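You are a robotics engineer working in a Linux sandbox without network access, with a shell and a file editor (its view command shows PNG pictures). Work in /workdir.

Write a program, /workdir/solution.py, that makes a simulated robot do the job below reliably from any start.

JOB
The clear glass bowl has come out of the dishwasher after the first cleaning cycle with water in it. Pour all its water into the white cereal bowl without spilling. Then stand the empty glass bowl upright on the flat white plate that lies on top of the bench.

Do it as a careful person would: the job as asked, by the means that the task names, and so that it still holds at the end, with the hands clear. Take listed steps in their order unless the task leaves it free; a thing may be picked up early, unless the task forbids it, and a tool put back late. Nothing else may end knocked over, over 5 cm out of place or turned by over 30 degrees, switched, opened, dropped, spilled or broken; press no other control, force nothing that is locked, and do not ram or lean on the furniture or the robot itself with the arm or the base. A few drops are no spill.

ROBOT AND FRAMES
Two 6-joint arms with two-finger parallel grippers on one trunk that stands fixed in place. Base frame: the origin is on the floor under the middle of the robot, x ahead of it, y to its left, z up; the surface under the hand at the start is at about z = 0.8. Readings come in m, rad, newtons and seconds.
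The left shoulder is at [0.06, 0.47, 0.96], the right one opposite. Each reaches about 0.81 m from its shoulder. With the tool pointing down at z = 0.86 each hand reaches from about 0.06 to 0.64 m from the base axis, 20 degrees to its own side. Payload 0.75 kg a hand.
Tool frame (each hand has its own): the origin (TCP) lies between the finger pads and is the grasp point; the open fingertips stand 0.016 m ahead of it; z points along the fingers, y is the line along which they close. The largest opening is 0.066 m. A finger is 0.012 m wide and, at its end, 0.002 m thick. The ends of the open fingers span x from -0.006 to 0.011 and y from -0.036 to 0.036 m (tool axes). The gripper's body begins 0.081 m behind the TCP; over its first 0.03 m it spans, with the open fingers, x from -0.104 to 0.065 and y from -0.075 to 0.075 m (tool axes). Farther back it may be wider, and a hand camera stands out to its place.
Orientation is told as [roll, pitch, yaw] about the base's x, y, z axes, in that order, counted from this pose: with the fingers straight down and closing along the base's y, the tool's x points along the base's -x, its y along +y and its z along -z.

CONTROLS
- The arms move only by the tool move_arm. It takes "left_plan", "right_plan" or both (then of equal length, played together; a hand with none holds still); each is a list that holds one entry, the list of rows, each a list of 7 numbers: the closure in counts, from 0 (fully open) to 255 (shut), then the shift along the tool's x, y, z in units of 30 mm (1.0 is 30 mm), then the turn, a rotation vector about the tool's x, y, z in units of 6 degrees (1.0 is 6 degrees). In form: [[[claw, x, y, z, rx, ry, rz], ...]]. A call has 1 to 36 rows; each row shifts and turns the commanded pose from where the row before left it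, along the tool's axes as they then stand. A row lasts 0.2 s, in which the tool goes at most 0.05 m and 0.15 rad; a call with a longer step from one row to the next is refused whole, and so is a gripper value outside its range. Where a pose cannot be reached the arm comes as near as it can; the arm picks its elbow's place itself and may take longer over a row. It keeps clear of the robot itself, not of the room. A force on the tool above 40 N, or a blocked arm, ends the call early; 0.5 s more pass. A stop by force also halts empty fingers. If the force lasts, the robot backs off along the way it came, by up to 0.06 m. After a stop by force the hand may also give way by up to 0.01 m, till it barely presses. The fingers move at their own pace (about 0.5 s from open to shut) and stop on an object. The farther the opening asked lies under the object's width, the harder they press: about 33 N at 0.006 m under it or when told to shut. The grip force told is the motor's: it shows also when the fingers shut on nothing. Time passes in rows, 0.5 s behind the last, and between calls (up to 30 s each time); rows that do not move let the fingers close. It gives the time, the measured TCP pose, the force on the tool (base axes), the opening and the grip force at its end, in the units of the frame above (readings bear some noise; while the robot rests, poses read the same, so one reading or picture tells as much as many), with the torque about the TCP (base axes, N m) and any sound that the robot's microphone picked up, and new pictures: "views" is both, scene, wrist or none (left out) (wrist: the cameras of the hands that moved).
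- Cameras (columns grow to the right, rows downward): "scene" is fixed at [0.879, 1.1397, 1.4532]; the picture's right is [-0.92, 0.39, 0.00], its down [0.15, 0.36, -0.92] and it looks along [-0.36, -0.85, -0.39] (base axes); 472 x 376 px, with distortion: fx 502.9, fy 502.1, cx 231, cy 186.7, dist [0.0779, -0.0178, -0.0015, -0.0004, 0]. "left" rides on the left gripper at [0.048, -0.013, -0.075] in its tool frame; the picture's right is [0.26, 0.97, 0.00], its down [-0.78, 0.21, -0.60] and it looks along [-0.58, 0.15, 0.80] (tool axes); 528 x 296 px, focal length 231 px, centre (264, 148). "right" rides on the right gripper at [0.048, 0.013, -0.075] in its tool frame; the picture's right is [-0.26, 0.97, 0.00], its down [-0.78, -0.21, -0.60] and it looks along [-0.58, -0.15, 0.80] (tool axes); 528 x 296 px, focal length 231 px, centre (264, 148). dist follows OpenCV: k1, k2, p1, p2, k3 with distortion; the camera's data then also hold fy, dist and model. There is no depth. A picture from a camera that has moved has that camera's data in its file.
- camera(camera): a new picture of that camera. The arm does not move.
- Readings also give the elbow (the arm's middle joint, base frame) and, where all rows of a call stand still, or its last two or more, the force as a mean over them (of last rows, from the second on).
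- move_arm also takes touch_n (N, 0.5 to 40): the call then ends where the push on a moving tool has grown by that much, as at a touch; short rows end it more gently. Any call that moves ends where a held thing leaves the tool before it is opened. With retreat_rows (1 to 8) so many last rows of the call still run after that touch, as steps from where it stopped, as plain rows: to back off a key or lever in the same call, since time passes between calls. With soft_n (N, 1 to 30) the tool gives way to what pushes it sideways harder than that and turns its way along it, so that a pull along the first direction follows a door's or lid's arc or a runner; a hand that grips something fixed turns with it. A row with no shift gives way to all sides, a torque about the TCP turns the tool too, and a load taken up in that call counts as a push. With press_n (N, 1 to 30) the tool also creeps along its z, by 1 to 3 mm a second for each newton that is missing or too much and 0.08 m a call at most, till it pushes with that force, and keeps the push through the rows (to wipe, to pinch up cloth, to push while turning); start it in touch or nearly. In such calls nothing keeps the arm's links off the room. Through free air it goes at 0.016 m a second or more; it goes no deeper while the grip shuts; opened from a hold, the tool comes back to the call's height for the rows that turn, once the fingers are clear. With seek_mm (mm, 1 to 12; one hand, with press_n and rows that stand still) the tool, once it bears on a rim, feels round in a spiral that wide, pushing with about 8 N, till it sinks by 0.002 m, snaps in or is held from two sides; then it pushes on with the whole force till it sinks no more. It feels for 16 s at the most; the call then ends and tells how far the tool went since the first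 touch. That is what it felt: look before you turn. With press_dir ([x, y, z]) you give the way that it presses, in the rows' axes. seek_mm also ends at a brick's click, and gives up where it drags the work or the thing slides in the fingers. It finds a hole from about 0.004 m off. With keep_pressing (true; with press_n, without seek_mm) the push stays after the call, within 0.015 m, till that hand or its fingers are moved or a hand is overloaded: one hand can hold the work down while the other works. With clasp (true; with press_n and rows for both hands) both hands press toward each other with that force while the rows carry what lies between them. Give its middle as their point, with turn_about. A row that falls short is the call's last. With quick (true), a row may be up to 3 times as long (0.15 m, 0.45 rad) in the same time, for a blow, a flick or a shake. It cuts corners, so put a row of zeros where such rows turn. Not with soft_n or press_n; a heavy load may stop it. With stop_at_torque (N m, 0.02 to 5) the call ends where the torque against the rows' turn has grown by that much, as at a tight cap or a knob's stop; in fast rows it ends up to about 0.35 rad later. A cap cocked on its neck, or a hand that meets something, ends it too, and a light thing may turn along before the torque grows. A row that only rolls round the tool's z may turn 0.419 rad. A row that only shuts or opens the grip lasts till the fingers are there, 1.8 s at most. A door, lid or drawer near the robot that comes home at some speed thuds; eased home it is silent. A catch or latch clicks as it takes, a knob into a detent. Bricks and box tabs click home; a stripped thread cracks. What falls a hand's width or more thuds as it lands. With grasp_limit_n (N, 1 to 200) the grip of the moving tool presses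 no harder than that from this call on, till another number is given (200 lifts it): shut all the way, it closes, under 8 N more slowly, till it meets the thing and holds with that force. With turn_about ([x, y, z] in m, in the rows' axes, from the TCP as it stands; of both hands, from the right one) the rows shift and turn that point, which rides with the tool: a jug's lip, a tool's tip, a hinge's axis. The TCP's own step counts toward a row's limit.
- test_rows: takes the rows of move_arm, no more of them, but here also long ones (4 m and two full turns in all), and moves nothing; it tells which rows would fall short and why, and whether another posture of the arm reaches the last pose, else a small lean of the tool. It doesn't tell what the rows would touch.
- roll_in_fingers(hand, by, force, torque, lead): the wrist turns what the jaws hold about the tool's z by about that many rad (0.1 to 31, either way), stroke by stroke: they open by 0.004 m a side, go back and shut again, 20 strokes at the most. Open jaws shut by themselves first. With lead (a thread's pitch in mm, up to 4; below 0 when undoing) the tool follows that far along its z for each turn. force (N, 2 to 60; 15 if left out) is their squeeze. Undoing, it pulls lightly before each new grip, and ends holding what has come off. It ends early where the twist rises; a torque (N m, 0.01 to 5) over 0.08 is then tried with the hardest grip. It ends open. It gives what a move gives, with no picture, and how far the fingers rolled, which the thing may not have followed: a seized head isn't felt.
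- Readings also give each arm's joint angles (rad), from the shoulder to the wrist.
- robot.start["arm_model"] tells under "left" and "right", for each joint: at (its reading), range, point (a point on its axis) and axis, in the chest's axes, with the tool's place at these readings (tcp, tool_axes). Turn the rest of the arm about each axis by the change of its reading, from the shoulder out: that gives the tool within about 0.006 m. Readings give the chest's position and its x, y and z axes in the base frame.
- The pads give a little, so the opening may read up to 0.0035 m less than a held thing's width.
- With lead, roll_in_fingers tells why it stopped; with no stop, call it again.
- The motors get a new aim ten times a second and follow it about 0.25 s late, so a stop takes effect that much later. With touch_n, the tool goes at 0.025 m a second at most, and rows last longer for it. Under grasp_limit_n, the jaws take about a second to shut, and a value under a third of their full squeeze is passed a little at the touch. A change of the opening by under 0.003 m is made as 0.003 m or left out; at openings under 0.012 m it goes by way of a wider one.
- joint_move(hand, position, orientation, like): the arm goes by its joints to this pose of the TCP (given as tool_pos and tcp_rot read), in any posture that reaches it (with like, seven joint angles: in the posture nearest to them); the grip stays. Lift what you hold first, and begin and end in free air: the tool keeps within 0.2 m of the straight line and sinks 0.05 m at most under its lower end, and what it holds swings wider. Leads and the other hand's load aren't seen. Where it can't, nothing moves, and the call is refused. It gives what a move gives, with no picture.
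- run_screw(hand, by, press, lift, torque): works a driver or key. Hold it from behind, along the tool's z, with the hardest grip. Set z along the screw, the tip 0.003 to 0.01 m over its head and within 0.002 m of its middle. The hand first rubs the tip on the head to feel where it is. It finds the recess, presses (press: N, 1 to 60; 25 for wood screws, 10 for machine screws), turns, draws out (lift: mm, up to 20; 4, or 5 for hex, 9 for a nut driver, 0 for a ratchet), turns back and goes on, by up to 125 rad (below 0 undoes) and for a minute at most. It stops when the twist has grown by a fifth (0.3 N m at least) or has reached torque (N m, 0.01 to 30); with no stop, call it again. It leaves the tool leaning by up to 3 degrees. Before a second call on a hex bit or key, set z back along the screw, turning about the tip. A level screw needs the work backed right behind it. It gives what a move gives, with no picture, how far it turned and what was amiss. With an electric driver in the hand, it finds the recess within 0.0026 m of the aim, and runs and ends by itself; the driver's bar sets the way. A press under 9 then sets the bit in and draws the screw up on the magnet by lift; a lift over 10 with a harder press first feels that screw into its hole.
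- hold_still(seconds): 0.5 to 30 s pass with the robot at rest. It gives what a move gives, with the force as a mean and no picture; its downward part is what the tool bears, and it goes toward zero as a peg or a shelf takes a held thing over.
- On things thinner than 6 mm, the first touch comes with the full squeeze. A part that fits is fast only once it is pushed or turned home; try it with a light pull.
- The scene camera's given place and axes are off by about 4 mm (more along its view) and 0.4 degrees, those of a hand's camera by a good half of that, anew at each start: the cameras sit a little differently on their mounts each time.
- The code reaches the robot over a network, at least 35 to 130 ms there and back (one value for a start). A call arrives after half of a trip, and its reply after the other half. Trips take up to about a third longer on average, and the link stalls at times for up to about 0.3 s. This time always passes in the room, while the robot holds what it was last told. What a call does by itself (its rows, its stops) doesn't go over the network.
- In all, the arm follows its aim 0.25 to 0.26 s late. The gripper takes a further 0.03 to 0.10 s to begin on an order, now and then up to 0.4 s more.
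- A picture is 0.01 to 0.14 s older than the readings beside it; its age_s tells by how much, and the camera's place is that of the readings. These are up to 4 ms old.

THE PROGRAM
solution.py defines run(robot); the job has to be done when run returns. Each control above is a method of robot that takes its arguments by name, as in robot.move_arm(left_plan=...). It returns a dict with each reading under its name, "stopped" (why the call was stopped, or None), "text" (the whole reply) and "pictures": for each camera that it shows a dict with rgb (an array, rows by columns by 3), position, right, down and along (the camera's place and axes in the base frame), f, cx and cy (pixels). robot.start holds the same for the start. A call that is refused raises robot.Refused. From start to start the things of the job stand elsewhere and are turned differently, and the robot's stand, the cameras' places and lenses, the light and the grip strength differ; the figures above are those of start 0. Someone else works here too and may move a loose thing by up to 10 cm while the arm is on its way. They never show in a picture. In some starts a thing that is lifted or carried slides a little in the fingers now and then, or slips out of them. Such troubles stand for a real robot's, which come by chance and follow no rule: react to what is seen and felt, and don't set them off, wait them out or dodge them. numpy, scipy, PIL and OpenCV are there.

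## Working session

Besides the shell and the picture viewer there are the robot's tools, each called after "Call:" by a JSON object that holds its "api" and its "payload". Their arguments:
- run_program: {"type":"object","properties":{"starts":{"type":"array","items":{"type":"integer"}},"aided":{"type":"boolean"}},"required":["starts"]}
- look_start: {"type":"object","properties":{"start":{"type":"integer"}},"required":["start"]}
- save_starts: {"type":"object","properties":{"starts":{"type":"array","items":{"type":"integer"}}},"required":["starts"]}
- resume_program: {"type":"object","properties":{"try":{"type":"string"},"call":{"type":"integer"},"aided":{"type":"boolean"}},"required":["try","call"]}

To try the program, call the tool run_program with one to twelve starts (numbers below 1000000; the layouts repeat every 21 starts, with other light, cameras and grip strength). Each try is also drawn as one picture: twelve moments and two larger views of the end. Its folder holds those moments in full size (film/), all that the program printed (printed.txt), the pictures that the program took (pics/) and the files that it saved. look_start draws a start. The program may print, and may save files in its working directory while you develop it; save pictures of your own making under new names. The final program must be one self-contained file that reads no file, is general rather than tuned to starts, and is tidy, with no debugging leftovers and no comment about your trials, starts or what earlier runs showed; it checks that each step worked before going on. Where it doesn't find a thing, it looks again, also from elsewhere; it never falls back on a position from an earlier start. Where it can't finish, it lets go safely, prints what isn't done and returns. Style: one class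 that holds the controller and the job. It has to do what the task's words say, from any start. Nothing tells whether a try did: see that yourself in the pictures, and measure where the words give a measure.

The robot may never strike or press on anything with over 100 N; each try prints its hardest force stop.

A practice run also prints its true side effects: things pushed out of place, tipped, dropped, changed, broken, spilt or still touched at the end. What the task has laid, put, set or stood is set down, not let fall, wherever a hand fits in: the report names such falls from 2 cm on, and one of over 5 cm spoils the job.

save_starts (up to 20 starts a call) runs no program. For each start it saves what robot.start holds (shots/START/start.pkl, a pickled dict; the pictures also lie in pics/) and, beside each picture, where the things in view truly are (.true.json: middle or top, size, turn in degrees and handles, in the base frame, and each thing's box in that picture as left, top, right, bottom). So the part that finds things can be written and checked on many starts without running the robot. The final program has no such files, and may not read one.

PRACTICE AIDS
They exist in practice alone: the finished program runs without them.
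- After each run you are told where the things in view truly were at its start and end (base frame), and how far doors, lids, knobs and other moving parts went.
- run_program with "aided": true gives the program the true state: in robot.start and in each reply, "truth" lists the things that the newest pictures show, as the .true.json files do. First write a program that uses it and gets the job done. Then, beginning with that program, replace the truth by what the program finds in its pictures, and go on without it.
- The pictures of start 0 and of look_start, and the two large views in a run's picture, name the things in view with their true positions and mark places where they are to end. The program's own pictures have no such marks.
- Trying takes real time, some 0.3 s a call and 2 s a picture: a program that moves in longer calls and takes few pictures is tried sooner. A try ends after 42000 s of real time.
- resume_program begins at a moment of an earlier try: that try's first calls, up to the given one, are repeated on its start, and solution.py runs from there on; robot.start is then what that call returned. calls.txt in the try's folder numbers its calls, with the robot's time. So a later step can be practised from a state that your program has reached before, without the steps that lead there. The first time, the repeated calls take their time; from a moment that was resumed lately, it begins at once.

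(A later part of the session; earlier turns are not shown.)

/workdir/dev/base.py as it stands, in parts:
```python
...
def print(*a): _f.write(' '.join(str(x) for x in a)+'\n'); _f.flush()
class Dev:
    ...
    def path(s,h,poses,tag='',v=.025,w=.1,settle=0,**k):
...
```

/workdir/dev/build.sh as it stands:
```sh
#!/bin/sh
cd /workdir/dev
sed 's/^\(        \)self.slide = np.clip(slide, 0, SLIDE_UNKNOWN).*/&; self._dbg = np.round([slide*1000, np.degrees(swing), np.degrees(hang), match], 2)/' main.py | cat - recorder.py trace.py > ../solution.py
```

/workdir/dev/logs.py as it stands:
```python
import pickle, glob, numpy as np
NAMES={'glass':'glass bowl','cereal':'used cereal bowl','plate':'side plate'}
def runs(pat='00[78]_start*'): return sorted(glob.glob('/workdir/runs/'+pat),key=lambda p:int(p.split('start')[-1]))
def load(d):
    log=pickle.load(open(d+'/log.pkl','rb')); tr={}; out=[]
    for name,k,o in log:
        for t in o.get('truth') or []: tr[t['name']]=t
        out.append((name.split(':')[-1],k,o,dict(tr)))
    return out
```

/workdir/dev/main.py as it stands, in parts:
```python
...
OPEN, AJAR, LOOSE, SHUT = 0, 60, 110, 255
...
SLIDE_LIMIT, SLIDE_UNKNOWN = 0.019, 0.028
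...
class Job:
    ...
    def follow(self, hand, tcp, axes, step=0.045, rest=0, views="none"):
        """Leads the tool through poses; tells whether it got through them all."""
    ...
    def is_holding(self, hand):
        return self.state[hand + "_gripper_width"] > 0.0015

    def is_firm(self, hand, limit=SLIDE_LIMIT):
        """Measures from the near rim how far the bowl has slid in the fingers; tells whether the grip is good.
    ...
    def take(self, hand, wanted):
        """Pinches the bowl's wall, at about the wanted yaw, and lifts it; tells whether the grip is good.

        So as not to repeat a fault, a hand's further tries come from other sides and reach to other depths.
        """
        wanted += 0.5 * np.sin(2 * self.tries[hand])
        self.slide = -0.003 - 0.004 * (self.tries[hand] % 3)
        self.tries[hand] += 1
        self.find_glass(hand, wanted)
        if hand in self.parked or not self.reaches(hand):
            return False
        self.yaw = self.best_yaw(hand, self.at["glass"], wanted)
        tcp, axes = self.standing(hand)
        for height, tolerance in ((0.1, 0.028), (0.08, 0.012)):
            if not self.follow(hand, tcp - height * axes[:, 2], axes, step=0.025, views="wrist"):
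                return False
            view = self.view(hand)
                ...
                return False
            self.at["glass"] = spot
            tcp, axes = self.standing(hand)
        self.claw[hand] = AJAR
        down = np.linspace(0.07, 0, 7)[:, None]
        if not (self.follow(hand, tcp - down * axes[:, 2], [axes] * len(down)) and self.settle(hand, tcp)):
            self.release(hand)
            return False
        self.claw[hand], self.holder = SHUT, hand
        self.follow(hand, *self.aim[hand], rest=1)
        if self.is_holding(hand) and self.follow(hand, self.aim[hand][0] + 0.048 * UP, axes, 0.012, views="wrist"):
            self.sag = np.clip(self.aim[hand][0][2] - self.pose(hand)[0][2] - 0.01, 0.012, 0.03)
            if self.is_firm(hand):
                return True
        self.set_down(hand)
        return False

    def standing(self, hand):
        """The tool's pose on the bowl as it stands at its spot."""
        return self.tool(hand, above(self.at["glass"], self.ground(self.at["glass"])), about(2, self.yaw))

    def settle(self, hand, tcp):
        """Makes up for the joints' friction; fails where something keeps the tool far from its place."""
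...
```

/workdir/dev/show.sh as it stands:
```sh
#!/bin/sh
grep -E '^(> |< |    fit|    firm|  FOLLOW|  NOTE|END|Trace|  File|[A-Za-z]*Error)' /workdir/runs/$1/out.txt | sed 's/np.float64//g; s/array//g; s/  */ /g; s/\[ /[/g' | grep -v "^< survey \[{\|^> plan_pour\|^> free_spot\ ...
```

```bash
cd /workdir/dev && cat > events.py <<'E'
import logs,glob,os,re,pickle,sys,numpy as np,main as M
from scipy.spatial.transform import Rotation
np.set_printoptions(precision=0,suppress=True,linewidth=170)
def pose(o,h): return np.array(o[h+'_tool_pos']), Rotation.from_euler('xyz',o[h+'_tcp_rot']).as_matrix()@M.TOOL_DOWN
for d in sorted(sum([glob.glob('/workdir/runs/'+p+'_*') for p in sys.argv[1:]],[])):
    if not os.path.exists(d+'/log.pkl'): continue
    L=logs.load(d); prev={}
    for i,(tag,k,o,tr) in enumerate(L):
        for h in M.SIDE:
            if h+'_plan' not in k: continue
            if k[h+'_plan'][0][-1][0]<200: prev.pop(h,None); continue
            t=[t for t in o.get('truth') or [] if t['name']=='glass bowl']
            if not t: continue
            p,A=pose(o,h); rel=A.T@(np.array(t[0]['centre'])-p)*1000
            cur=(rel,o['time_s'],t[0]['centre'][2],t[0].get('tilt'),o[h+'_gripper_width']*1000)
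            if h in prev and (np.linalg.norm(rel-prev[h][0])>9):
                print(os.path.basename(d),h,i,tag[14:],'|',prev[h][0],'->',rel,'z %.3f -> %.3f'%(prev[h][2],cur[2]),'tilt',prev[h][3],cur[3],'w %.1f %.1f'%(prev[h][4],cur[4]),'F',o[h+'_grasp_force'],o['stopped'] or '')
            prev[h]=cur
E
python3 events.py 019 020 021 022 023 024 025 026 027 028 029 030 039 041
```

```text
024_start14 left 19 pour<g | [ 1. 58. 24.] -> [ 8. 72. 29.] z 0.946 -> 0.972 tilt 29 84 w 5.4 5.4 F 32.9 
024_start14 left 21 retrace<pour | [ 5. 73. 26.] -> [-5. 53. 23.] z 0.980 -> 0.891 tilt 100 13 w 5.1 4.8 F 32.5 
024_start14 right 37 carry<g | [ 22. -61.  19.] -> [ 24. -61.  29.] z 0.848 -> 0.897 tilt 5 4 w 5.1 5.1 F 32.5 
024_start20 right 50 carry<g | [ 14. -65.  23.] -> [ 20. -61.  32.] z 0.870 -> 0.886 tilt 7 4 w 3.5 3.5 F 33.2 
024_start5 right 37 carry<g | [ 13. -59.  17.] -> [ 21. -69.  32.] z 0.859 -> 0.885 tilt 2 1 w 5.6 5.8 F 23.2 
024_start7 left 16 carry<g | [16. 63. 23.] -> [15. 68. 31.] z 0.847 -> 0.872 tilt 4 4 w 3.9 4.7 F 34.0 
024_start7 left 18 pour<g | [10. 63. 32.] -> [-0. 55. 27.] z 0.944 -> 0.998 tilt 33 90 w 4.0 3.9 F 32.6 
024_start7 left 20 retrace<pour | [-1. 53. 30.] -> [17. 67. 40.] z 1.005 -> 0.882 tilt 104 5 w 3.7 3.6 F 32.6 
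024_start7 right 33 take<g | [  6. -62.  24.] -> [  9. -54.  35.] z 0.841 -> 0.846 tilt 2 12 w 3.5 11.6 F 1.8 
024_start7 right 34 set_down<g | [  9. -54.  35.] -> [  8. -62.  26.] z 0.846 -> 0.841 tilt 12 1 w 11.6 3.6 F 33.6 
024_start7 right 58 carry<g | [  1. -62.  16.] -> [ 10. -63.  21.] z 0.846 -> 0.893 tilt 1 4 w 4.4 3.9 F 32.7 
025_start10 left 21 pour<g | [-3. 51. 22.] -> [ 1. 65. 25.] z 0.959 -> 0.986 tilt 29 83 w 5.3 5.3 F 26.4 
025_start10 left 23 retrace<pour | [ 1. 68. 24.] -> [-7. 48. 16.] z 0.988 -> 0.899 tilt 97 4 w 5.0 5.0 F 26.1 
025_start10 left 24 carry<g | [-7. 48. 16.] -> [-13.  61.  13.] z 0.899 -> 0.906 tilt 4 7 w 5.0 5.0 F 26.0 
025_start10 right 38 carry<g | [ 19. -64.  22.] -> [ 25. -64.  32.] z 0.869 -> 0.889 tilt 3 3 w 5.9 5.9 F 25.9 
025_start12 left 18 pour<g | [ 8. 60. 24.] -> [16. 66. 28.] z 0.944 -> 0.985 tilt 29 87 w 4.4 4.1 F 32.0 
025_start12 left 20 retrace<pour | [17. 68. 29.] -> [ 5. 58. 25.] z 0.989 -> 0.892 tilt 102 3 w 4.1 3.7 F 32.1 
025_start13 left 17 carry<g | [-4. 57. 16.] -> [11. 38. 42.] z 0.857 -> 0.849 tilt 5 19 w 5.3 22.4 F 0.7 
025_start13 left 18 pour<g | [11. 38. 42.] -> [ 3. 60. 25.] z 0.849 -> 0.935 tilt 19 25 w 22.4 5.3 F 32.9 
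025_start13 left 19 pour<g | [ 3. 60. 25.] -> [ 9. 70. 32.] z 0.935 -> 0.970 tilt 25 83 w 5.3 4.6 F 33.0 
025_start13 left 21 retrace<pour | [10. 71. 32.] -> [ 2. 56. 25.] z 0.979 -> 0.883 tilt 98 4 w 4.6 4.6 F 33.2 
025_start13 right 37 carry<g | [  0. -62.  23.] -> [ -9. -64.  12.] z 0.850 -> 0.903 tilt 2 6 w 5.3 4.9 F 33.0 
025_start15 left 17 carry<g | [11. 50. 14.] -> [16. 51. 23.] z 0.858 -> 0.865 tilt 2 3 w 3.9 3.6 F 32.9 
025_start15 left 19 pour<g | [14. 54. 24.] -> [17. 68. 22.] z 0.934 -> 0.975 tilt 32 88 w 3.6 3.5 F 33.0 
025_start15 left 21 retrace<pour | [19. 70. 22.] -> [12. 52. 29.] z 0.980 -> 0.872 tilt 102 6 w 3.5 3.6 F 33.3 
025_start15 left 22 carry<g | [12. 52. 29.] -> [ 2. 51. 25.] z 0.872 -> 0.884 tilt 6 6 w 3.6 3.6 F 33.3 
025_start3 right 54 carry<g | [  6. -67.  18.] -> [  7. -60.  27.] z 0.853 -> 0.898 tilt 2 3 w 5.9 5.6 F 22.2 
025_start5 right 37 carry<g | [ 18. -58.  19.] -> [ 21. -68.  26.] z 0.856 -> 0.891 tilt 5 2 w 3.6 3.6 F 22.7 
025_start6 left 17 carry<g | [14. 66. 18.] -> [11. 71. 32.] z 0.851 -> 0.862 tilt 4 4 w 5.0 4.0 F 33.2 
025_start6 left 19 pour<g | [ 9. 67. 29.] -> [ 4. 59. 25.] z 0.948 -> 0.992 tilt 32 90 w 4.0 3.6 F 32.6 
025_start6 left 21 retrace<pour | [ 4. 57. 25.] -> [12. 70. 32.] z 1.002 -> 0.889 tilt 105 5 w 3.6 3.6 F 33.3 
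025_start6 left 22 carry<g | [12. 70. 32.] -> [14. 62. 36.] z 0.889 -> 0.880 tilt 5 7 w 3.6 3.6 F 33.2 
025_start7 left 17 carry<g | [17. 63. 24.] -> [20. 65. 58.] z 0.847 -> 0.842 tilt 5 3 w 3.6 3.7 F 33.1 
025_start7 left 18 set_down<g | [20. 65. 58.] -> [25. 73. 44.] z 0.842 -> 0.847 tilt 3 13 w 3.7 5.3 F 33.4 
025_start7 left 31 pour<g | [11. 62. 20.] -> [ 2. 54. 15.] z 0.941 -> 0.993 tilt 34 92 w 3.6 3.5 F 32.9 
025_start7 left 33 retrace<pour | [ 1. 52. 14.] -> [18. 64. 29.] z 0.999 -> 0.876 tilt 107 3 w 3.5 3.5 F 32.6 
025_start8 left 19 pour<g | [11. 60. 27.] -> [ 1. 57. 22.] z 0.946 -> 0.991 tilt 32 90 w 5.5 5.5 F 24.8 
025_start8 left 21 retrace<pour | [ 1. 56. 21.] -> [17. 61. 30.] z 0.997 -> 0.890 tilt 104 2 w 5.5 5.3 F 25.0 
028_start10 left 20 pour<g | [-3. 52. 23.] -> [ 0. 65. 25.] z 0.959 -> 0.986 tilt 28 82 w 5.6 5.3 F 25.9 
028_start10 left 22 retrace<pour | [ 0. 69. 24.] -> [-9. 49. 16.] z 0.989 -> 0.900 tilt 97 5 w 5.3 5.3 F 26.0 
028_start10 right 37 carry<g | [ 14. -63.  19.] -> [ 20. -64.  30.] z 0.870 -> 0.893 tilt 4 1 w 4.5 4.5 F 26.5 
028_start16 left 29 pour<g | [-16.  62.  16.] -> [-5. 67. 28.] z 0.887 -> 0.944 tilt 12 20 w 4.6 4.6 F 23.8 
028_start16 left 30 pour<g | [-5. 67. 28.] -> [14. 84. 43.] z 0.944 -> 0.959 tilt 20 78 w 4.6 4.6 F 24.1 
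028_start16 left 32 retrace<pour | [14. 89. 45.] -> [-16.  62.  16.] z 0.961 -> 0.911 tilt 94 12 w 4.6 4.6 F 23.8 
028_start17 right 45 carry<g | [  7. -67.  18.] -> [  9. -55.  24.] z 0.870 -> 0.888 tilt 3 3 w 3.9 3.9 F 32.5 
028_start18 left 33 retrace<pour | [ 9. 70. 32.] -> [-4. 64. 26.] z 0.982 -> 0.895 tilt 101 6 w 3.7 3.5 F 32.7 
028_start19 left 20 pour<g | [ 9. 72. 24.] -> [18. 68. 29.] z 0.938 -> 0.973 tilt 28 87 w 3.6 3.4 F 33.0 
028_start19 left 22 retrace<pour | [19. 69. 29.] -> [ 3. 72. 22.] z 0.979 -> 0.895 tilt 103 5 w 3.4 3.4 F 33.3 
028_start19 left 23 carry<g | [ 3. 72. 22.] -> [15. 63. 27.] z 0.895 -> 0.882 tilt 5 1 w 3.4 3.4 F 33.2 
028_start3 left 30 pour<g | [ 7. 62. 20.] -> [14. 67. 51.] z 0.934 -> 0.957 tilt 29 81 w 4.0 3.6 F 21.7 
028_start3 left 33 set_down<g | [ 9. 65. 51.] -> [11. 72. 34.] z 0.855 -> 0.849 tilt 10 19 w 3.6 6.6 F 21.9 
028_start3 right 60 carry<g | [  4. -67.  17.] -> [  7. -58.  23.] z 0.859 -> 0.898 tilt 2 1 w 4.3 4.3 F 21.8 
028_start41 right 17 take<g | [ 19. -66.  20.] -> [ 20. -56.  35.] z 0.841 -> 0.847 tilt 2 14 w 4.2 13.7 F 1.4 
028_start41 right 18 set_down<g | [ 20. -56.  35.] -> [ 22. -66.  23.] z 0.847 -> 0.842 tilt 14 4 w 13.7 3.9 F 33.4 
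028_start41 right 61 carry<g | [ 10. -63.  16.] -> [ 18. -62.  37.] z 0.851 -> 0.886 tilt 2 1 w 4.8 4.2 F 32.8 
028_start42 left 21 retrace<pour | [10. 60. 29.] -> [ 5. 70. 31.] z 0.986 -> 0.891 tilt 105 8 w 3.6 3.6 F 30.7 
028_start43 left 18 pour<g | [28. 58. 29.] -> [15. 51. 22.] z 0.857 -> 0.953 tilt 9 40 w 5.7 5.5 F 32.9 
028_start43 left 19 retrace<pour | [15. 51. 22.] -> [28. 58. 29.] z 0.953 -> 0.877 tilt 40 8 w 5.5 5.5 F 32.9 
028_start43 left 31 pour<g | [25. 58. 27.] -> [12. 51. 19.] z 0.857 -> 0.952 tilt 7 39 w 5.3 5.3 F 33.1 
028_start43 left 32 retrace<pour | [12. 51. 19.] -> [24. 59. 28.] z 0.952 -> 0.877 tilt 39 7 w 5.3 5.3 F 32.6 
028_start43 left 45 pour<g | [25. 58. 27.] -> [16. 51. 17.] z 0.854 -> 0.946 tilt 7 38 w 4.0 3.8 F 32.8 
028_start43 left 46 retrace<pour | [16. 51. 17.] -> [26. 58. 26.] z 0.946 -> 0.874 tilt 38 7 w 3.8 3.8 F 33.4 
028_start43 left 59 pour<g | [27. 57. 22.] -> [16. 51. 13.] z 0.859 -> 0.950 tilt 6 37 w 4.0 4.0 F 33.1 
028_start43 left 60 pour<g | [16. 51. 13.] -> [-7. 43.  0.] z 0.950 -> 1.012 tilt 37 94 w 4.0 4.0 F 33.5 
028_start43 left 62 retrace<pour | [-11.  39.  -0.] -> [26. 58. 22.] z 1.018 -> 0.878 tilt 108 6 w 4.0 4.0 F 32.8 
028_start43 left 64 carry<g | [27. 58. 22.] -> [24. 63. 10.] z 0.878 -> 0.889 tilt 6 7 w 4.0 4.0 F 33.0 
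028_start8 left 31 pour<g | [ 7. 59. 16.] -> [-2. 56. 11.] z 0.945 -> 0.986 tilt 31 88 w 4.8 4.8 F 25.1 
028_start8 left 33 retrace<pour | [-3. 55. 10.] -> [11. 61. 20.] z 0.990 -> 0.890 tilt 103 1 w 4.8 4.8 F 25.0 
028_start8 right 58 carry<g | [  6. -61.  20.] -> [ 10. -65.  27.] z 0.859 -> 0.887 tilt 5 4 w 4.1 3.6 F 24.6 
029_start13 left 19 pour<g | [ 3. 59. 20.] -> [ 7. 67. 27.] z 0.969 -> 0.987 tilt 28 85 w 4.2 3.8 F 32.9 
029_start13 left 21 retrace<pour | [ 7. 69. 27.] -> [ 0. 55. 21.] z 0.990 -> 0.907 tilt 101 5 w 3.8 3.8 F 33.4 
029_start13 right 36 take<g | [ -4. -60.  21.] -> [  2. -58.  29.] z 0.841 -> 0.857 tilt 2 6 w 4.6 8.0 F 4.3 
029_start13 right 37 set_down<g | [  2. -58.  29.] -> [ -7. -60.  24.] z 0.857 -> 0.843 tilt 6 5 w 8.0 4.2 F 33.1 
029_start13 right 47 carry<g | [  1. -60.  21.] -> [ -4. -63.  11.] z 0.862 -> 0.893 tilt 1 4 w 3.8 3.8 F 33.3 
029_start43 left 18 pour<g | [22. 60. 24.] -> [ 7. 51. 17.] z 0.869 -> 0.987 tilt 6 34 w 5.3 5.3 F 32.9 
029_start43 left 19 pour<g | [ 7. 51. 17.] -> [-4. 43.  4.] z 0.987 -> 1.023 tilt 34 91 w 5.3 5.3 F 33.5 
029_start43 left 21 retrace<pour | [-4. 37.  2.] -> [22. 60. 25.] z 1.031 -> 0.894 tilt 106 4 w 5.3 5.3 F 32.9 
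029_start43 left 23 carry<g | [22. 59. 24.] -> [20. 65. 17.] z 0.894 -> 0.899 tilt 4 1 w 5.3 5.3 F 33.2 
029_start46 right 40 carry<g | [ -1. -59.  26.] -> [ -2. -66.  20.] z 0.865 -> 0.898 tilt 4 3 w 3.7 3.7 F 29.1 
029_start48 left 19 pour<g | [15. 65. 17.] -> [11. 59. 11.] z 0.972 -> 0.998 tilt 32 90 w 4.0 3.6 F 33.2 
029_start48 left 21 retrace<pour | [11. 57. 12.] -> [17. 69. 31.] z 1.007 -> 0.881 tilt 105 2 w 3.6 3.6 F 33.3 
029_start49 left 16 carry<g | [15. 63. 24.] -> [15. 66. 44.] z 0.845 -> 0.861 tilt 4 3 w 3.9 4.4 F 21.8 
029_start49 left 17 set_down<g | [15. 66. 44.] -> [18. 71. 35.] z 0.861 -> 0.844 tilt 3 8 w 4.4 3.6 F 22.2 
029_start49 left 30 pour<g | [10. 63. 19.] -> [ 3. 54. 18.] z 0.963 -> 1.001 tilt 33 92 w 3.7 3.6 F 22.2 
029_start49 left 32 retrace<pour | [-0. 52. 18.] -> [16. 65. 27.] z 1.010 -> 0.899 tilt 107 3 w 3.6 3.7 F 21.7 
029_start52 left 42 pour<g | [-4. 53. 24.] -> [ 1. 64. 30.] z 0.989 -> 0.995 tilt 28 84 w 4.3 4.3 F 33.7 
029_start52 left 44 retrace<pour | [ 2. 66. 29.] -> [-8. 50. 18.] z 0.999 -> 0.906 tilt 100 4 w 4.3 4.3 F 33.2 
029_start52 right 61 carry<g | [ 20. -62.  18.] -> [ 26. -62.  29.] z 0.865 -> 0.886 tilt 5 4 w 3.6 3.6 F 32.9 
029_start53 left 20 carry<g | [ 0. 63. 25.] -> [ 20.  63. 126.] z 0.842 -> 0.840 tilt 4 0 w 4.0 0.0 F 18.5 stopped in row 7 (left hand): the held thing left the tool; the commanded pose is now the measured one
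029_start54 left 19 pour<g | [ 6. 61. 21.] -> [12. 66. 25.] z 0.967 -> 0.991 tilt 30 87 w 5.7 5.5 F 32.6 
029_start54 left 21 retrace<pour | [ 9. 68. 23.] -> [-0. 60. 16.] z 0.998 -> 0.901 tilt 100 4 w 5.5 5.5 F 33.0 
029_start58 left 92 pour<g | [-9. 63. 16.] -> [ 3. 68. 28.] z 0.905 -> 0.960 tilt 10 21 w 5.3 5.3 F 33.1 
029_start58 left 93 pour<g | [ 3. 68. 28.] -> [20. 84. 43.] z 0.960 -> 0.966 tilt 21 80 w 5.3 5.3 F 33.1 
029_start58 left 95 retrace<pour | [18. 89. 44.] -> [-6. 63. 15.] z 0.969 -> 0.926 tilt 95 10 w 5.3 4.6 F 32.8 
029_start60 left 21 retrace<pour | [ 6. 69. 31.] -> [-5. 66. 31.] z 0.997 -> 0.892 tilt 101 8 w 3.8 4.0 F 22.8 
029_start62 right 51 carry<g | [ 15. -66.  20.] -> [ 20. -62.  29.] z 0.869 -> 0.889 tilt 4 2 w 5.1 5.1 F 32.9 
029_start64 left 17 pour<g | [27. 58. 31.] -> [12. 50. 24.] z 0.859 -> 0.978 tilt 8 38 w 4.6 4.6 F 22.4 
029_start64 left 18 pour<g | [12. 50. 24.] -> [ 0. 41. 11.] z 0.978 -> 1.019 tilt 38 95 w 4.6 4.2 F 21.8 
029_start64 left 20 retrace<pour | [-0. 36.  9.] -> [27. 58. 31.] z 1.028 -> 0.884 tilt 110 7 w 4.2 4.6 F 22.2 
029_start64 left 22 carry<g | [27. 57. 31.] -> [24. 64. 20.] z 0.884 -> 0.893 tilt 7 5 w 4.6 4.6 F 22.1 
030_start3 right 57 carry<g | [  3. -66.   6.] -> [  6. -57.  12.] z 0.855 -> 0.905 tilt 2 1 w 5.6 5.6 F 22.2 
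030_start52 left 18 carry<g | [-8. 59. 13.] -> [-6. 49. 15.] z 0.848 -> 0.890 tilt 2 4 w 4.1 4.1 F 32.6 
030_start52 left 20 pour<g | [-2. 52. 21.] -> [ 3. 63. 27.] z 0.986 -> 0.993 tilt 30 86 w 4.1 3.8 F 33.0 
030_start52 left 22 retrace<pour | [ 4. 66. 27.] -> [-5. 49. 15.] z 0.995 -> 0.905 tilt 102 5 w 3.8 3.8 F 32.8 
030_start52 right 44 carry<g | [ 15. -63.  11.] -> [ 20. -64.  22.] z 0.861 -> 0.892 tilt 3 2 w 4.3 4.3 F 33.2 
030_start58 left 18 pour<g | [-18.  60.   5.] -> [-6. 64. 18.] z 0.911 -> 0.963 tilt 12 21 w 4.2 4.2 F 32.8 
030_start58 left 19 pour<g | [-6. 64. 18.] -> [10. 81. 34.] z 0.963 -> 0.972 tilt 21 80 w 4.2 3.8 F 33.2 
030_start58 left 21 retrace<pour | [10. 87. 35.] -> [-18.  60.   7.] z 0.974 -> 0.927 tilt 96 12 w 3.8 3.8 F 33.1 
030_start58 right 36 take<g | [ 10. -56.   9.] -> [ 10. -60.  17.] z 0.840 -> 0.849 tilt 0 1 w 7.6 3.8 F 32.8 
030_start64 left 18 pour<g | [30. 57. 18.] -> [16. 49. 11.] z 0.862 -> 0.981 tilt 8 39 w 4.6 4.6 F 21.6 
030_start64 left 19 pour<g | [16. 49. 11.] -> [ 3. 41. -3.] z 0.981 -> 1.021 tilt 39 95 w 4.6 4.6 F 21.7 
030_start64 left 21 retrace<pour | [ 2. 36. -4.] -> [29. 57. 18.] z 1.029 -> 0.885 tilt 109 7 w 4.6 4.6 F 22.5 
030_start64 left 23 carry<g | [29. 57. 18.] -> [27. 62.  8.] z 0.885 -> 0.893 tilt 7 6 w 4.6 4.6 F 22.3 
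030_start8 left 17 carry<g | [14. 58. 15.] -> [18. 61. 28.] z 0.843 -> 0.861 tilt 4 4 w 6.2 4.3 F 24.8 
030_start8 left 31 pour<g | [ 5. 60. 17.] -> [-4. 56. 12.] z 0.952 -> 0.990 tilt 30 88 w 5.0 5.0 F 25.1 
030_start8 left 33 retrace<pour | [-4. 55. 12.] -> [ 9. 61. 20.] z 0.996 -> 0.897 tilt 103 2 w 5.0 5.0 F 24.4 
039_start1065 left 19 pour<g | [13. 54. 16.] -> [17. 67. 15.] z 0.961 -> 0.988 tilt 32 88 w 5.7 5.5 F 26.9 
039_start1065 left 21 retrace<pour | [19. 69. 15.] -> [15. 50. 15.] z 0.992 -> 0.900 tilt 103 3 w 5.5 5.5 F 26.9 
039_start1065 left 22 carry<g | [15. 50. 15.] -> [ 5. 49. 12.] z 0.900 -> 0.884 tilt 3 3 w 5.5 5.5 F 27.0 
039_start2111 left 19 carry<g | [-2. 62. 21.] -> [ 1. 57. 33.] z 0.841 -> 0.914 tilt 2 7 w 4.4 4.1 F 33.1 
039_start2112 left 21 retrace<pour | [11. 68. 23.] -> [ 1. 59. 15.] z 0.998 -> 0.902 tilt 102 3 w 5.2 5.2 F 21.7 
039_start2113 left 17 carry<g | [-2. 56. 13.] -> [ 2. 54. 21.] z 0.856 -> 0.875 tilt 4 4 w 4.8 4.5 F 32.6 
039_start2113 left 19 pour<g | [ 4. 60. 23.] -> [ 9. 68. 28.] z 0.968 -> 0.987 tilt 27 84 w 4.5 4.2 F 32.8 
039_start2113 left 21 retrace<pour | [10. 70. 28.] -> [ 2. 55. 20.] z 0.990 -> 0.915 tilt 99 3 w 4.2 4.2 F 32.7 
039_start2113 left 22 carry<g | [ 2. 55. 20.] -> [-4. 62. 19.] z 0.915 -> 0.899 tilt 3 5 w 4.2 4.2 F 32.6 
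039_start2113 right 36 carry<g | [  1. -60.  30.] -> [ -6. -64.  23.] z 0.855 -> 0.894 tilt 3 5 w 3.6 3.6 F 33.3 
039_start2114 left 19 pour<g | [ 4. 58. 20.] -> [11. 69. 22.] z 0.967 -> 0.985 tilt 30 86 w 5.0 4.8 F 32.2 
039_start2114 left 21 retrace<pour | [12. 72. 22.] -> [ 4. 53. 17.] z 0.988 -> 0.910 tilt 101 2 w 4.8 4.8 F 31.8 
039_start2114 right 37 carry<g | [ 19. -60.  16.] -> [ 22. -61.  25.] z 0.847 -> 0.898 tilt 5 2 w 3.8 3.8 F 31.9 
039_start2115 left 19 pour<g | [14. 52. 15.] -> [19. 66. 15.] z 0.961 -> 0.989 tilt 32 88 w 6.3 6.0 F 28.2 
039_start2115 left 21 retrace<pour | [20. 69. 15.] -> [16. 49. 13.] z 0.991 -> 0.900 tilt 103 3 w 6.0 6.0 F 28.0 
039_start2116 left 18 pour<g | [-12.  61.  16.] -> [-0. 67. 29.] z 0.891 -> 0.956 tilt 9 24 w 3.8 3.6 F 33.0 
039_start2116 left 19 pour<g | [-0. 67. 29.] -> [17. 83. 43.] z 0.956 -> 0.969 tilt 24 82 w 3.6 3.6 F 33.3 
039_start2116 left 21 retrace<pour | [16. 88. 45.] -> [-12.  62.  16.] z 0.974 -> 0.924 tilt 97 10 w 3.6 3.6 F 33.2 
039_start2117 left 21 retrace<pour | [12. 58. 18.] -> [17. 58. 25.] z 1.005 -> 0.882 tilt 105 3 w 3.8 3.4 F 33.2 
039_start2117 right 37 carry<g | [  8. -66.  19.] -> [ 11. -55.  29.] z 0.861 -> 0.885 tilt 3 5 w 3.4 3.4 F 33.3 
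039_start2118 left 23 pour<g | [ 3. 66. 24.] -> [ 8. 69. 33.] z 0.961 -> 0.985 tilt 29 86 w 3.6 3.6 F 27.7 
039_start2118 left 25 retrace<pour | [ 9. 70. 33.] -> [-2. 65. 27.] z 0.994 -> 0.887 tilt 101 4 w 3.6 3.6 F 28.2 
039_start2119 left 21 retrace<pour | [17. 69. 27.] -> [ 5. 72. 21.] z 0.987 -> 0.909 tilt 103 4 w 3.8 3.8 F 21.9 
039_start2119 left 22 carry<g | [ 5. 72. 21.] -> [14. 64. 26.] z 0.909 -> 0.885 tilt 4 2 w 3.8 3.8 F 21.6 
039_start2120 right 17 carry<g | [ 16. -67.  19.] -> [ 25. -65.  24.] z 0.863 -> 0.862 tilt 5 8 w 6.2 7.2 F 20.6 
039_start2120 right 18 set_down<g | [ 25. -65.  24.] -> [ 16. -70.  18.] z 0.862 -> 0.848 tilt 8 15 w 7.2 6.2 F 19.9 
039_start2120 right 51 carry<g | [ 12. -68.  14.] -> [ 19. -62.  28.] z 0.866 -> 0.884 tilt 3 3 w 5.8 6.0 F 19.9 
039_start58 left 30 pour<g | [-13.  60.  10.] -> [-1. 66. 24.] z 0.882 -> 0.955 tilt 10 23 w 4.2 3.8 F 32.8 
039_start58 left 31 pour<g | [-1. 66. 24.] -> [15. 82. 41.] z 0.955 -> 0.963 tilt 23 82 w 3.8 3.4 F 32.6 
039_start58 left 33 retrace<pour | [14. 88. 43.] -> [-15.  61.  18.] z 0.966 -> 0.916 tilt 98 12 w 3.4 3.4 F 33.3 
041_start3150 left 21 retrace<pour | [14. 59. 15.] -> [13. 69. 18.] z 0.997 -> 0.907 tilt 105 1 w 3.9 3.9 F 22.9 
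041_start3151 left 18 pour<g | [24. 58. 24.] -> [12. 50. 18.] z 0.859 -> 0.978 tilt 7 39 w 4.5 3.9 F 23.9 
041_start3151 left 19 pour<g | [12. 50. 18.] -> [-1. 41.  4.] z 0.978 -> 1.021 tilt 39 95 w 3.9 3.9 F 23.6 
041_start3151 left 21 retrace<pour | [-1. 37.  4.] -> [26. 57. 25.] z 1.028 -> 0.884 tilt 110 8 w 3.6 3.9 F 24.3 
041_start3151 left 23 carry<g | [27. 58. 25.] -> [24. 63. 15.] z 0.884 -> 0.892 tilt 8 8 w 3.9 3.9 F 24.6 
```

```bash
cd /workdir && sh dev/show.sh 041_start3151 200 40; sh dev/show.sh 041_start3150 200 30; grep -h "^> carry left" -A0 runs/039*/out.txt | head -40
```

```text
> survey plate cereal glass t 0.0
 fit 7 scene plate 0.05 [0.396 -0.33 ] 0.47 move [-4. -0.] err [2. 8.]
 fit 7 scene cereal 0.05 [0.359 0.148] 0.35 move [-6. -12.] err [8. 7.]
< survey ('plate', ([0.4 , -0.33]), ([6., 8.])) ('cereal', ([0.365, 0.16 ]), ([14., 19.])) ('glass', ([0.365, -0.07 ]), ([-7., 10.]))
< plan_pour (33, ([15., 45., 75.]))
< plan_pour (-116, ([-6., -36., 0.]))
> measure left cereal t 12.5
 fit 8 wrist cereal 0.12 [0.356 0.148] 0.96 move [-9. -12.] err [5. 7.]
 fit 9 scene cereal 0.04 [0.359 0.148] 0.31 move [3. -1.] err [8. 7.]
< measure ('plate', ([0.4 , -0.33]), ([6., 8.])) ('cereal', ([0.356, 0.148]), ([5., 7.])) ('glass', ([0.365, -0.07 ]), ([-7., 10.]))
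 fit 9 scene cereal 0.11 [0.358 0.148] 0.31 move [-0. -0.] err [7. 7.]
< plan_pour (61, ([3., 33., 75.]))
< free_spot [0.41 -0.085]
> take left 0.046 t 16.2
 fit 10 wrist glass 0.12 [0.369 -0.08 ] 0.54 move [4. -10.] err [-3. 0.]
 fit 11 wrist glass 0.016 [0.369 -0.092] 0.52 move [0. -12.] err [-3. -12.]
 fit 11 wrist glass 0.1 [0.369 -0.092] 0.52 move [0. -12.] err [-3. -12.]
 fit 12 wrist glass 0.016 [0.366 -0.085] 0.36 move [-3. 7.] err [-6. -5.]
 fit 12 wrist glass 0.1 [0.366 -0.085] 0.36 move [-4. 7.] err [-6. -5.]
 firm 16 left True slide 1 [0.76 -0.71 0. 0.8 ] w 0.0042 24.4 droop [-3. 8. -33.] ctr [0.372, -0.062, 0.844] tilt 8 tool [23. 61. 21.]
< take True
> pour left [0.046 0.57 1.309] t 28.1
> carry left [0.315 -0.04 ] 0.046 t 28.1
 firm 17 left True slide 4 [3.97 -1.24 0.01 0.8 ] w 0.0045 24.2 droop [-1. 4. -22.] ctr [0.314, -0.017, 0.859] tilt 7 tool [24. 58. 24.]
 fit 17 scene cereal 0.11 [0.356 0.145] 0.44 move [-3. -2.] err [5. 4.]
 firm 18 left True slide 3 [2.98 -0.4 0.03 0.8 ] w 0.0039 23.9 droop [-2. 4. -2.] ctr [0.228, 0.134, 0.978] tilt 39 tool [12. 50. 18.]
 fit 18 scene cereal 0.11 [0.356 0.148] 0.4 move [-3. 0.] err [5. 7.]
< pour True
 firm 22 left True slide 6 [5.53 -1.69 0. 0.8 ] w 0.0039 24.1 droop [-1. 3. 1.] ctr [0.313, -0.016, 0.884] tilt 8 tool [27. 58. 25.]
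> carry left [0.41 -0.085] -0.484 t 53.5
> set_down left t 55.5
 fit 27 wrist glass 0.12 [0.419 -0.062] 0.47 move [9. 23.] err [-1. 9.]
< has_water False
> measure right plate t 62.8
 fit 29 wrist plate 0.12 [0.392 -0.328] 0.95 move [-8. 2.] err [-2. 10.]
 fit 30 scene plate 0.04 [0.396 -0.33 ] 0.45 move [5. -2.] err [2. 8.]
< measure ('plate', ([0.393, -0.328]), ([-1., 10.])) ('cereal', ([0.356, 0.148]), ([5., 7.])) ('glass', ([0.419, -0.062]), ([-1., 9.]))
> take right 0.85 t 70.9
 fit 31 wrist glass 0.12 [0.42 -0.078] 0.62 move [2. -16.] err [0. -7.]
 fit 32 wrist glass 0.016 [0.416 -0.075] 0.53 move [-5. 4.] err [-4. -4.]
> survey plate cereal glass t 0.0
 fit 7 scene plate 0.05 [0.509 -0.233] 0.95 move [19. -13.] err [2. 8.]
 fit 7 scene cereal 0.05 [0.497 0.307] 0.91 move [-3. 12.] err [-1. 2.]
< survey ('plate', ([0.49, -0.22]), ([-17., 21.])) ('cereal', ([0.5 , 0.295]), ([2., -10.])) ('glass', ([0.36, 0.07]), ([-6., -5.]))
< plan_pour (63, ([58., 58., 0.]))
< plan_pour (-289, ([-10., -40., 0.]))
> measure left cereal t 10.6
 fit 8 wrist cereal 0.12 [0.502 0.294] 0.98 move [2. -1.] err [4. -11.]
 fit 9 scene cereal 0.04 [0.497 0.307] 0.91 move [-4. 13.] err [-1. 2.]
< measure ('plate', ([0.49, -0.22]), ([-17., 21.])) ('cereal', ([0.498, 0.299]), ([-0., -6.])) ('glass', ([0.36, 0.07]), ([-6., -5.]))
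 fit 9 scene cereal 0.11 [0.497 0.307] 0.91 move [-0. -0.] err [-1. 2.]
< plan_pour (63, ([59., 59., 0.]))
< free_spot [0.41 0.08]
> take left 1.023 t 14.5
 fit 10 wrist glass 0.12 [0.353 0.058] 0.48 move [-7. -12.] err [-13. -17.]
 fit 11 wrist glass 0.016 [0.359 0.055] 0.46 move [6. -3.] err [-7. -20.]
 fit 11 wrist glass 0.1 [0.36 0.055] 0.46 move [7. -3.] err [-6. -20.]
 fit 12 wrist glass 0.016 [0.363 0.058] 0.36 move [3. 3.] err [-3. -17.]
 fit 12 wrist glass 0.1 [0.362 0.058] 0.36 move [3. 3.] err [-4. -17.]
 firm 16 left True slide 5 [5.12 -0.77 0.12 0.76] w 0.0039 23.5 droop [-2. 6. -28.] ctr [0.358, 0.081, 0.856] tilt 4 tool [14. 69. 18.]
< take True
> pour left [1.023 1.023 0. ] t 26.2
> carry left [0.397 0.134] 1.023 t 26.2
 firm 17 left True slide 4 [4.29 -0.96 1.77 0.78] w 0.0039 22.4 droop [-3. 1. -21.] ctr [0.39, 0.146, 0.872] tilt 3 tool [14. 69. 18.]
 fit 17 scene cereal 0.11 [0.497 0.307] 0.91 move [-1. -0.] err [-1. 2.]
 firm 18 left True slide 7 [6.82 -3.72 0.01 0.76] w 0.0039 22.7 droop [2. -2. -18.] ctr [0.431, 0.207, 0.955] tilt 31 tool [15. 65. 17.]
 fit 18 scene cereal 0.11 [0.497 0.307] 0.91 move [0. -0.] err [-1. 2.]
< pour True
 firm 21 left True slide 4 [4.35 -0.77 1.68 0.76] w 0.0039 22.9 droop [-0. 2. 0.] ctr [0.392, 0.147, 0.907] tilt 1 tool [13. 69. 18.]
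> carry left [0.41 0.08] 0.862 t 45.8
> carry left [0.327 0.155] 1.355 t 26.2
--
> carry left [ 0.365 -0.01 ] 0.435 t 45.8
--
> carry left [0.339 0.074] 0.649 t 27.0
--
> carry left [0.339 0.074] 0.649 t 50.2
--
> carry left [ 0.395 -0.025] 0.202 t 70.0
--
> carry left [ 0.301 -0.032] 0.267 t 26.5
--
> carry left [ 0.35 -0.1 ] -0.314 t 49.2
--
> carry left [0.368 0.14 ] 1.01 t 26.0
--
> carry left [ 0.395 -0.04 ] 0.057 t 46.4
--
> carry left [0.406 0.198] 1.359 t 28.6
--
> carry left [0.455 0.065] 0.642 t 49.0
--
> carry left [0.32  0.146] 1.327 t 25.8
--
> carry left [0.35 0.02] 0.572 t 45.4
--
> carry left [0.349 0.084] 0.872 t 25.0
--
> carry left [0.38 0.02] 0.487 t 45.3
--
> carry left [0.345 0.026] 0.504 t 25.4
--
> carry left [0.35  0.005] 0.557 t 48.9
--
> carry left [0.354 0.005] 0.348 t 31.4
--
> carry left [ 0.38  -0.085] -0.263 t 54.9
--
> carry left [0.315 0.038] 0.752 t 26.0
--
```

View /workdir/runs/040_start3151/film.png

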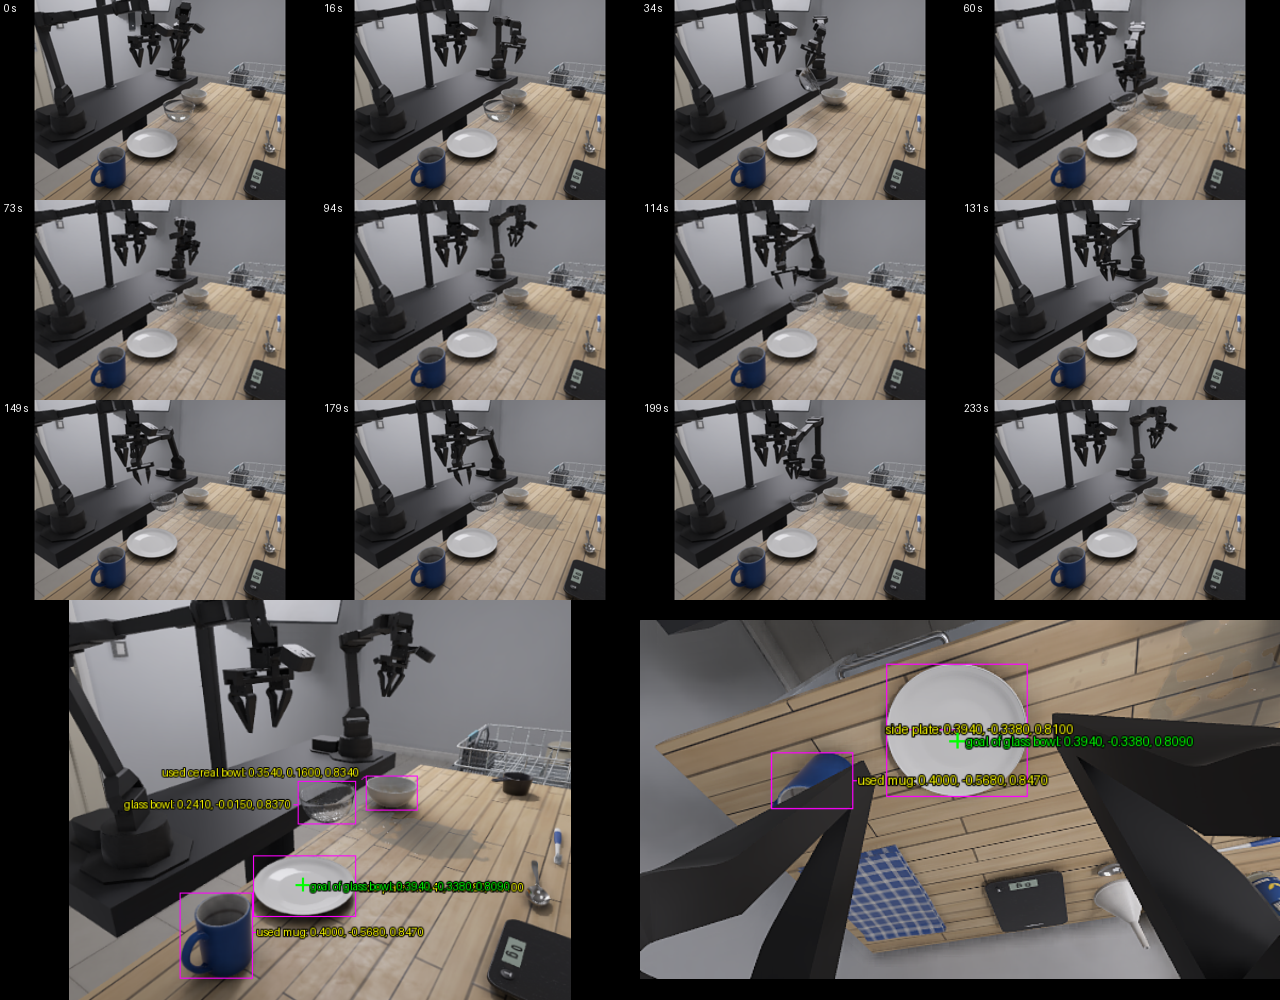

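```bash
cd /workdir/dev && python3 - <<'E'
s=open('main.py').read()
old='''        So as not to repeat a fault, a hand's further tries come from other sides and reach to other depths.
        """
        wanted += 0.5 * np.sin(2 * self.tries[hand])
        self.slide = -0.003 - 0.004 * (self.tries[hand] % 3)
        self.tries[hand] += 1
'''
new='''        So as not to repeat a fault, a hand's further tries come from other sides.
        """
        wanted += 0.5 * np.sin(2 * self.tries[hand])
        self.slide = -0.002
        self.tries[hand] += 1
'''
assert old in s; s=s.replace(old,new)
old='''        self.claw[hand], self.holder = SHUT, hand
        self.follow(hand, *self.aim[hand], rest=1)
        if self.is_holding(hand) and self.follow('''
new='''        self.shut(hand)
        if self.is_firm(hand, SLIDE_UNKNOWN) and self.slide > 0.003:
            self.claw[hand] = LOOSE
            self.settle(hand, self.pose(hand)[0] + min(self.slide + 0.003, 0.018) * axes[:, 2])
            self.shut(hand)
        if self.is_holding(hand) and self.follow('''
assert old in s; s=s.replace(old,new)
old='''    def standing(self, hand):'''
new='''    def shut(self, hand):
        self.claw[hand], self.holder = SHUT, hand
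        self.follow(hand, *self.aim[hand], rest=1, views="wrist")

    def standing(self, hand):'''
assert old in s; s=s.replace(old,new)
open('main.py','w').write(s)
E
cd .. && sh dev/build.sh && python3 -c "import ast;ast.parse(open('solution.py').read())"; cat dev/sumry.py
```

```text
import sys,glob,re
for d in sorted(glob.glob('/workdir/runs/'+sys.argv[1])):
    t=open(d+'/out.txt').read()
    f=re.findall(r'firm \d+ (\w)\w+ (\w)\w+ slide \d+ \[ *(-?[\d.]+) +(-?[\d.]+) +(-?[\d.]+) +([\d.]+) *\] w ([\d.]+).*?(?:tilt (\d+)|$)',t,re.M)
    g=re.findall(r'wrist glass 0.12 \[.*?\] (-?[\d.]+) move \[ *(-?\d+)\. +(-?\d+)\.\] err(?: \[ *(-?\d+)\. +(-?\d+)\.\])?',t)
    print(d[14:],'takes',t.count('> take'),'surveys',t.count('> survey'),'stops',t.count('FOLLOW FAILED'),re.findall(r'END t (\S+)',t))
    print('   firm',' '.join('%s%s%.0f/%.0f/w%.1f/t%s'%(h,'' if ok=='T' else '!',float(s),float(sw),1000*float(w),tl) for h,ok,s,sw,hg,m,w,tl in f))
    print('   find',' '.join('%s(%s,%s|%s,%s)'%x for x in g))
```

Call:
{"api": "run_program", "payload": {"starts": [58,2111,2116,2119,52,53,3150,3151], "aided": true}}

```text
start 58: the program ran to its end; ended at 91 s after 45 calls; force stops 0; side effects: none; picture: runs/042_start58/film.png
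truly, at the start (base frame, m): glass bowl middle [0.479, 0.038, 0.84], turned -177.0 degrees; used cereal bowl middle [0.482, 0.239, 0.834], turned 60.0 degrees; side plate middle [0.505, -0.2, 0.81], turned 114.0 degrees
truly, at the end (base frame, m): glass bowl middle [0.498, -0.189, 0.846], turned 90.0 degrees; used cereal bowl middle [0.482, 0.239, 0.834], turned 60.0 degrees; side plate middle [0.505, -0.2, 0.81], turned 114.0 degrees; used mug middle [0.4, -0.518, 0.847], turned -90.0 degrees
truly, parts that move: left bench drawer slides from 0 (shut) to 420 (open) mm: 0 at the start, 0 to 0 on the way, 0 at the end; right bench drawer slides from 0 (shut) to 420 (open) mm: 0 at the start, 0 to 0 on the way, 0 at the end; kitchen scale tare button slides from 0 (shut) to 2 (open) mm: -0 at the start, -0 to -0 on the way, -0 at the end

start 2111: the program ran to its end; ended at 101 s after 48 calls; force stops 3, the hardest at 40 N; side effects: none; picture: runs/042_start2111/film.png
truly, at the start (base frame, m): glass bowl middle [0.579, 0.0, 0.84], turned -90.0 degrees; used cereal bowl middle [0.489, 0.191, 0.834], turned 2.0 degrees; side plate middle [0.527, -0.243, 0.81], turned 88.0 degrees; used mug middle [0.4, -0.468, 0.847], turned -90.0 degrees
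truly, at the end (base frame, m): glass bowl middle [0.526, -0.254, 0.846], turned -157.0 degrees; used cereal bowl middle [0.489, 0.191, 0.834], turned 2.0 degrees; side plate middle [0.527, -0.243, 0.81], turned 88.0 degrees; used mug middle [0.4, -0.468, 0.847], turned -90.0 degrees
truly, parts that move: kitchen scale tare button slides from 0 (shut) to 2 (open) mm: -0 at the start, -0 to -0 on the way, -0 at the end; right bench drawer slides from 0 (shut) to 420 (open) mm: 0 at the start, 0 to 0 on the way, 0 at the end

start 2116: the program ran to its end; ended at 90 s after 45 calls; force stops 0; side effects: none; picture: runs/042_start2116/film.png
truly, at the start (base frame, m): glass bowl middle [0.479, 0.038, 0.84], turned -177.0 degrees; used cereal bowl middle [0.482, 0.239, 0.834], turned 60.0 degrees; side plate middle [0.505, -0.2, 0.81], turned 114.0 degrees
truly, at the end (base frame, m): glass bowl middle [0.497, -0.194, 0.846], turned 97.0 degrees; used cereal bowl middle [0.482, 0.239, 0.834], turned 60.0 degrees; side plate middle [0.505, -0.2, 0.81], turned 114.0 degrees; used mug middle [0.4, -0.518, 0.847], turned -90.0 degrees
truly, parts that move: right bench drawer slides from 0 (shut) to 420 (open) mm: 0 at the start, 0 to 0 on the way, 0 at the end; kitchen scale tare button slides from 0 (shut) to 2 (open) mm: -0 at the start, -0 to -0 on the way, -0 at the end

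start 2119: the program ran to its end; ended at 96 s after 46 calls; force stops 0; side effects: none; picture: runs/042_start2119/film.png
truly, at the start (base frame, m): glass bowl middle [0.323, -0.024, 0.84], turned -146.0 degrees; used cereal bowl middle [0.425, 0.214, 0.834], turned 41.0 degrees; side plate middle [0.367, -0.339, 0.81], turned 93.0 degrees; used mug middle [0.35, -0.518, 0.847], turned -90.0 degrees
truly, at the end (base frame, m): glass bowl middle [0.372, -0.349, 0.846], turned 74.0 degrees; used cereal bowl middle [0.425, 0.214, 0.834], turned 41.0 degrees; side plate middle [0.367, -0.339, 0.81], turned 93.0 degrees; used mug middle [0.35, -0.518, 0.847], turned -90.0 degrees
truly, parts that move: right bench drawer slides from 0 (shut) to 420 (open) mm: 0 at the start, 0 to 0 on the way, 0 at the end; kitchen scale tare button slides from 0 (shut) to 2 (open) mm: -0 at the start, -0 to -0 on the way, -0 at the end

start 52: the program ran to its end; ended at 158 s after 68 calls; force stops 0; side effects: none; picture: runs/042_start52/film.png
truly, at the start (base frame, m): glass bowl middle [0.333, -0.092, 0.84], turned -90.0 degrees; used cereal bowl middle [0.37, 0.148, 0.834], turned -124.0 degrees; side plate middle [0.457, -0.321, 0.81], turned 165.0 degrees
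truly, at the end (base frame, m): glass bowl middle [0.439, -0.341, 0.846], turned 127.0 degrees; used cereal bowl middle [0.37, 0.148, 0.834], turned -124.0 degrees; side plate middle [0.457, -0.321, 0.81], turned 165.0 degrees; used mug middle [0.35, -0.568, 0.847], turned -90.0 degrees
truly, parts that move: right bench drawer slides from 0 (shut) to 420 (open) mm: 0 at the start, 0 to 0 on the way, 0 at the end; kitchen scale tare button slides from 0 (shut) to 2 (open) mm: -0 at the start, -0 to -0 on the way, -0 at the end

start 53: the program ran to its end; ended at 98 s after 44 calls; force stops 1, the hardest at 40 N; side effects: none; picture: runs/042_start53/film.png
truly, at the start (base frame, m): glass bowl middle [0.579, 0.0, 0.84], turned -90.0 degrees; used cereal bowl middle [0.489, 0.191, 0.834], turned 2.0 degrees; side plate middle [0.527, -0.243, 0.81], turned 88.0 degrees; used mug middle [0.4, -0.468, 0.847], turned -90.0 degrees
truly, at the end (base frame, m): glass bowl middle [0.528, -0.242, 0.846], turned -153.0 degrees; used cereal bowl middle [0.489, 0.191, 0.834], turned 2.0 degrees; side plate middle [0.527, -0.243, 0.81], turned 88.0 degrees; used mug middle [0.4, -0.468, 0.847], turned -90.0 degrees
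truly, parts that move: spray bottle trigger turns from 0 (shut) to 20 (open) degrees: -0 at the start, -0 to -0 on the way, -0 at the end; kitchen scale tare button slides from 0 (shut) to 2 (open) mm: -0 at the start, -0 to -0 on the way, -0 at the end; right bench drawer slides from 0 (shut) to 420 (open) mm: 0 at the start, 0 to 0 on the way, 0 at the end

start 3150: the program ran to its end; ended at 91 s after 45 calls; force stops 0; side effects: none; picture: runs/042_start3150/film.png
truly, at the start (base frame, m): glass bowl middle [0.366, 0.075, 0.84], turned 41.0 degrees; used cereal bowl middle [0.498, 0.305, 0.834], turned -93.0 degrees; side plate middle [0.507, -0.241, 0.81], turned -47.0 degrees
truly, at the end (base frame, m): glass bowl middle [0.503, -0.238, 0.846], turned -76.0 degrees; used cereal bowl middle [0.498, 0.305, 0.834], turned -93.0 degrees; side plate middle [0.507, -0.241, 0.81], turned -47.0 degrees; used mug middle [0.4, -0.468, 0.847], turned -90.0 degrees
truly, parts that move: right bench drawer slides from 0 (shut) to 420 (open) mm: 0 at the start, 0 to 0 on the way, 0 at the end; kitchen scale tare button slides from 0 (shut) to 2 (open) mm: -0 at the start, -0 to -0 on the way, -0 at the end

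start 3151: the program ran to its end; ended at 174 s after 80 calls; force stops 0; side effects: none; picture: runs/042_start3151/film.png
truly, at the start (base frame, m): glass bowl middle [0.372, -0.08, 0.84], turned 175.0 degrees; used cereal bowl middle [0.351, 0.141, 0.834], turned 162.0 degrees; side plate middle [0.394, -0.338, 0.81], turned 50.0 degrees; used mug middle [0.4, -0.568, 0.847], turned -90.0 degrees
truly, at the end (base frame, m): glass bowl middle [0.396, -0.33, 0.846], turned 66.0 degrees; used cereal bowl middle [0.351, 0.141, 0.834], turned 162.0 degrees; side plate middle [0.394, -0.338, 0.81], turned 50.0 degrees; used mug middle [0.4, -0.568, 0.847], turned -90.0 degrees
truly, parts that move: left bench drawer slides from 0 (shut) to 420 (open) mm: 0 at the start, 0 to 0 on the way, 0 at the end; right bench drawer slides from 0 (shut) to 420 (open) mm: 0 at the start, 0 to 0 on the way, 0 at the end; kitchen scale tare button slides from 0 (shut) to 2 (open) mm: -0 at the start, -0 to -0 on the way, -0 at the end
```

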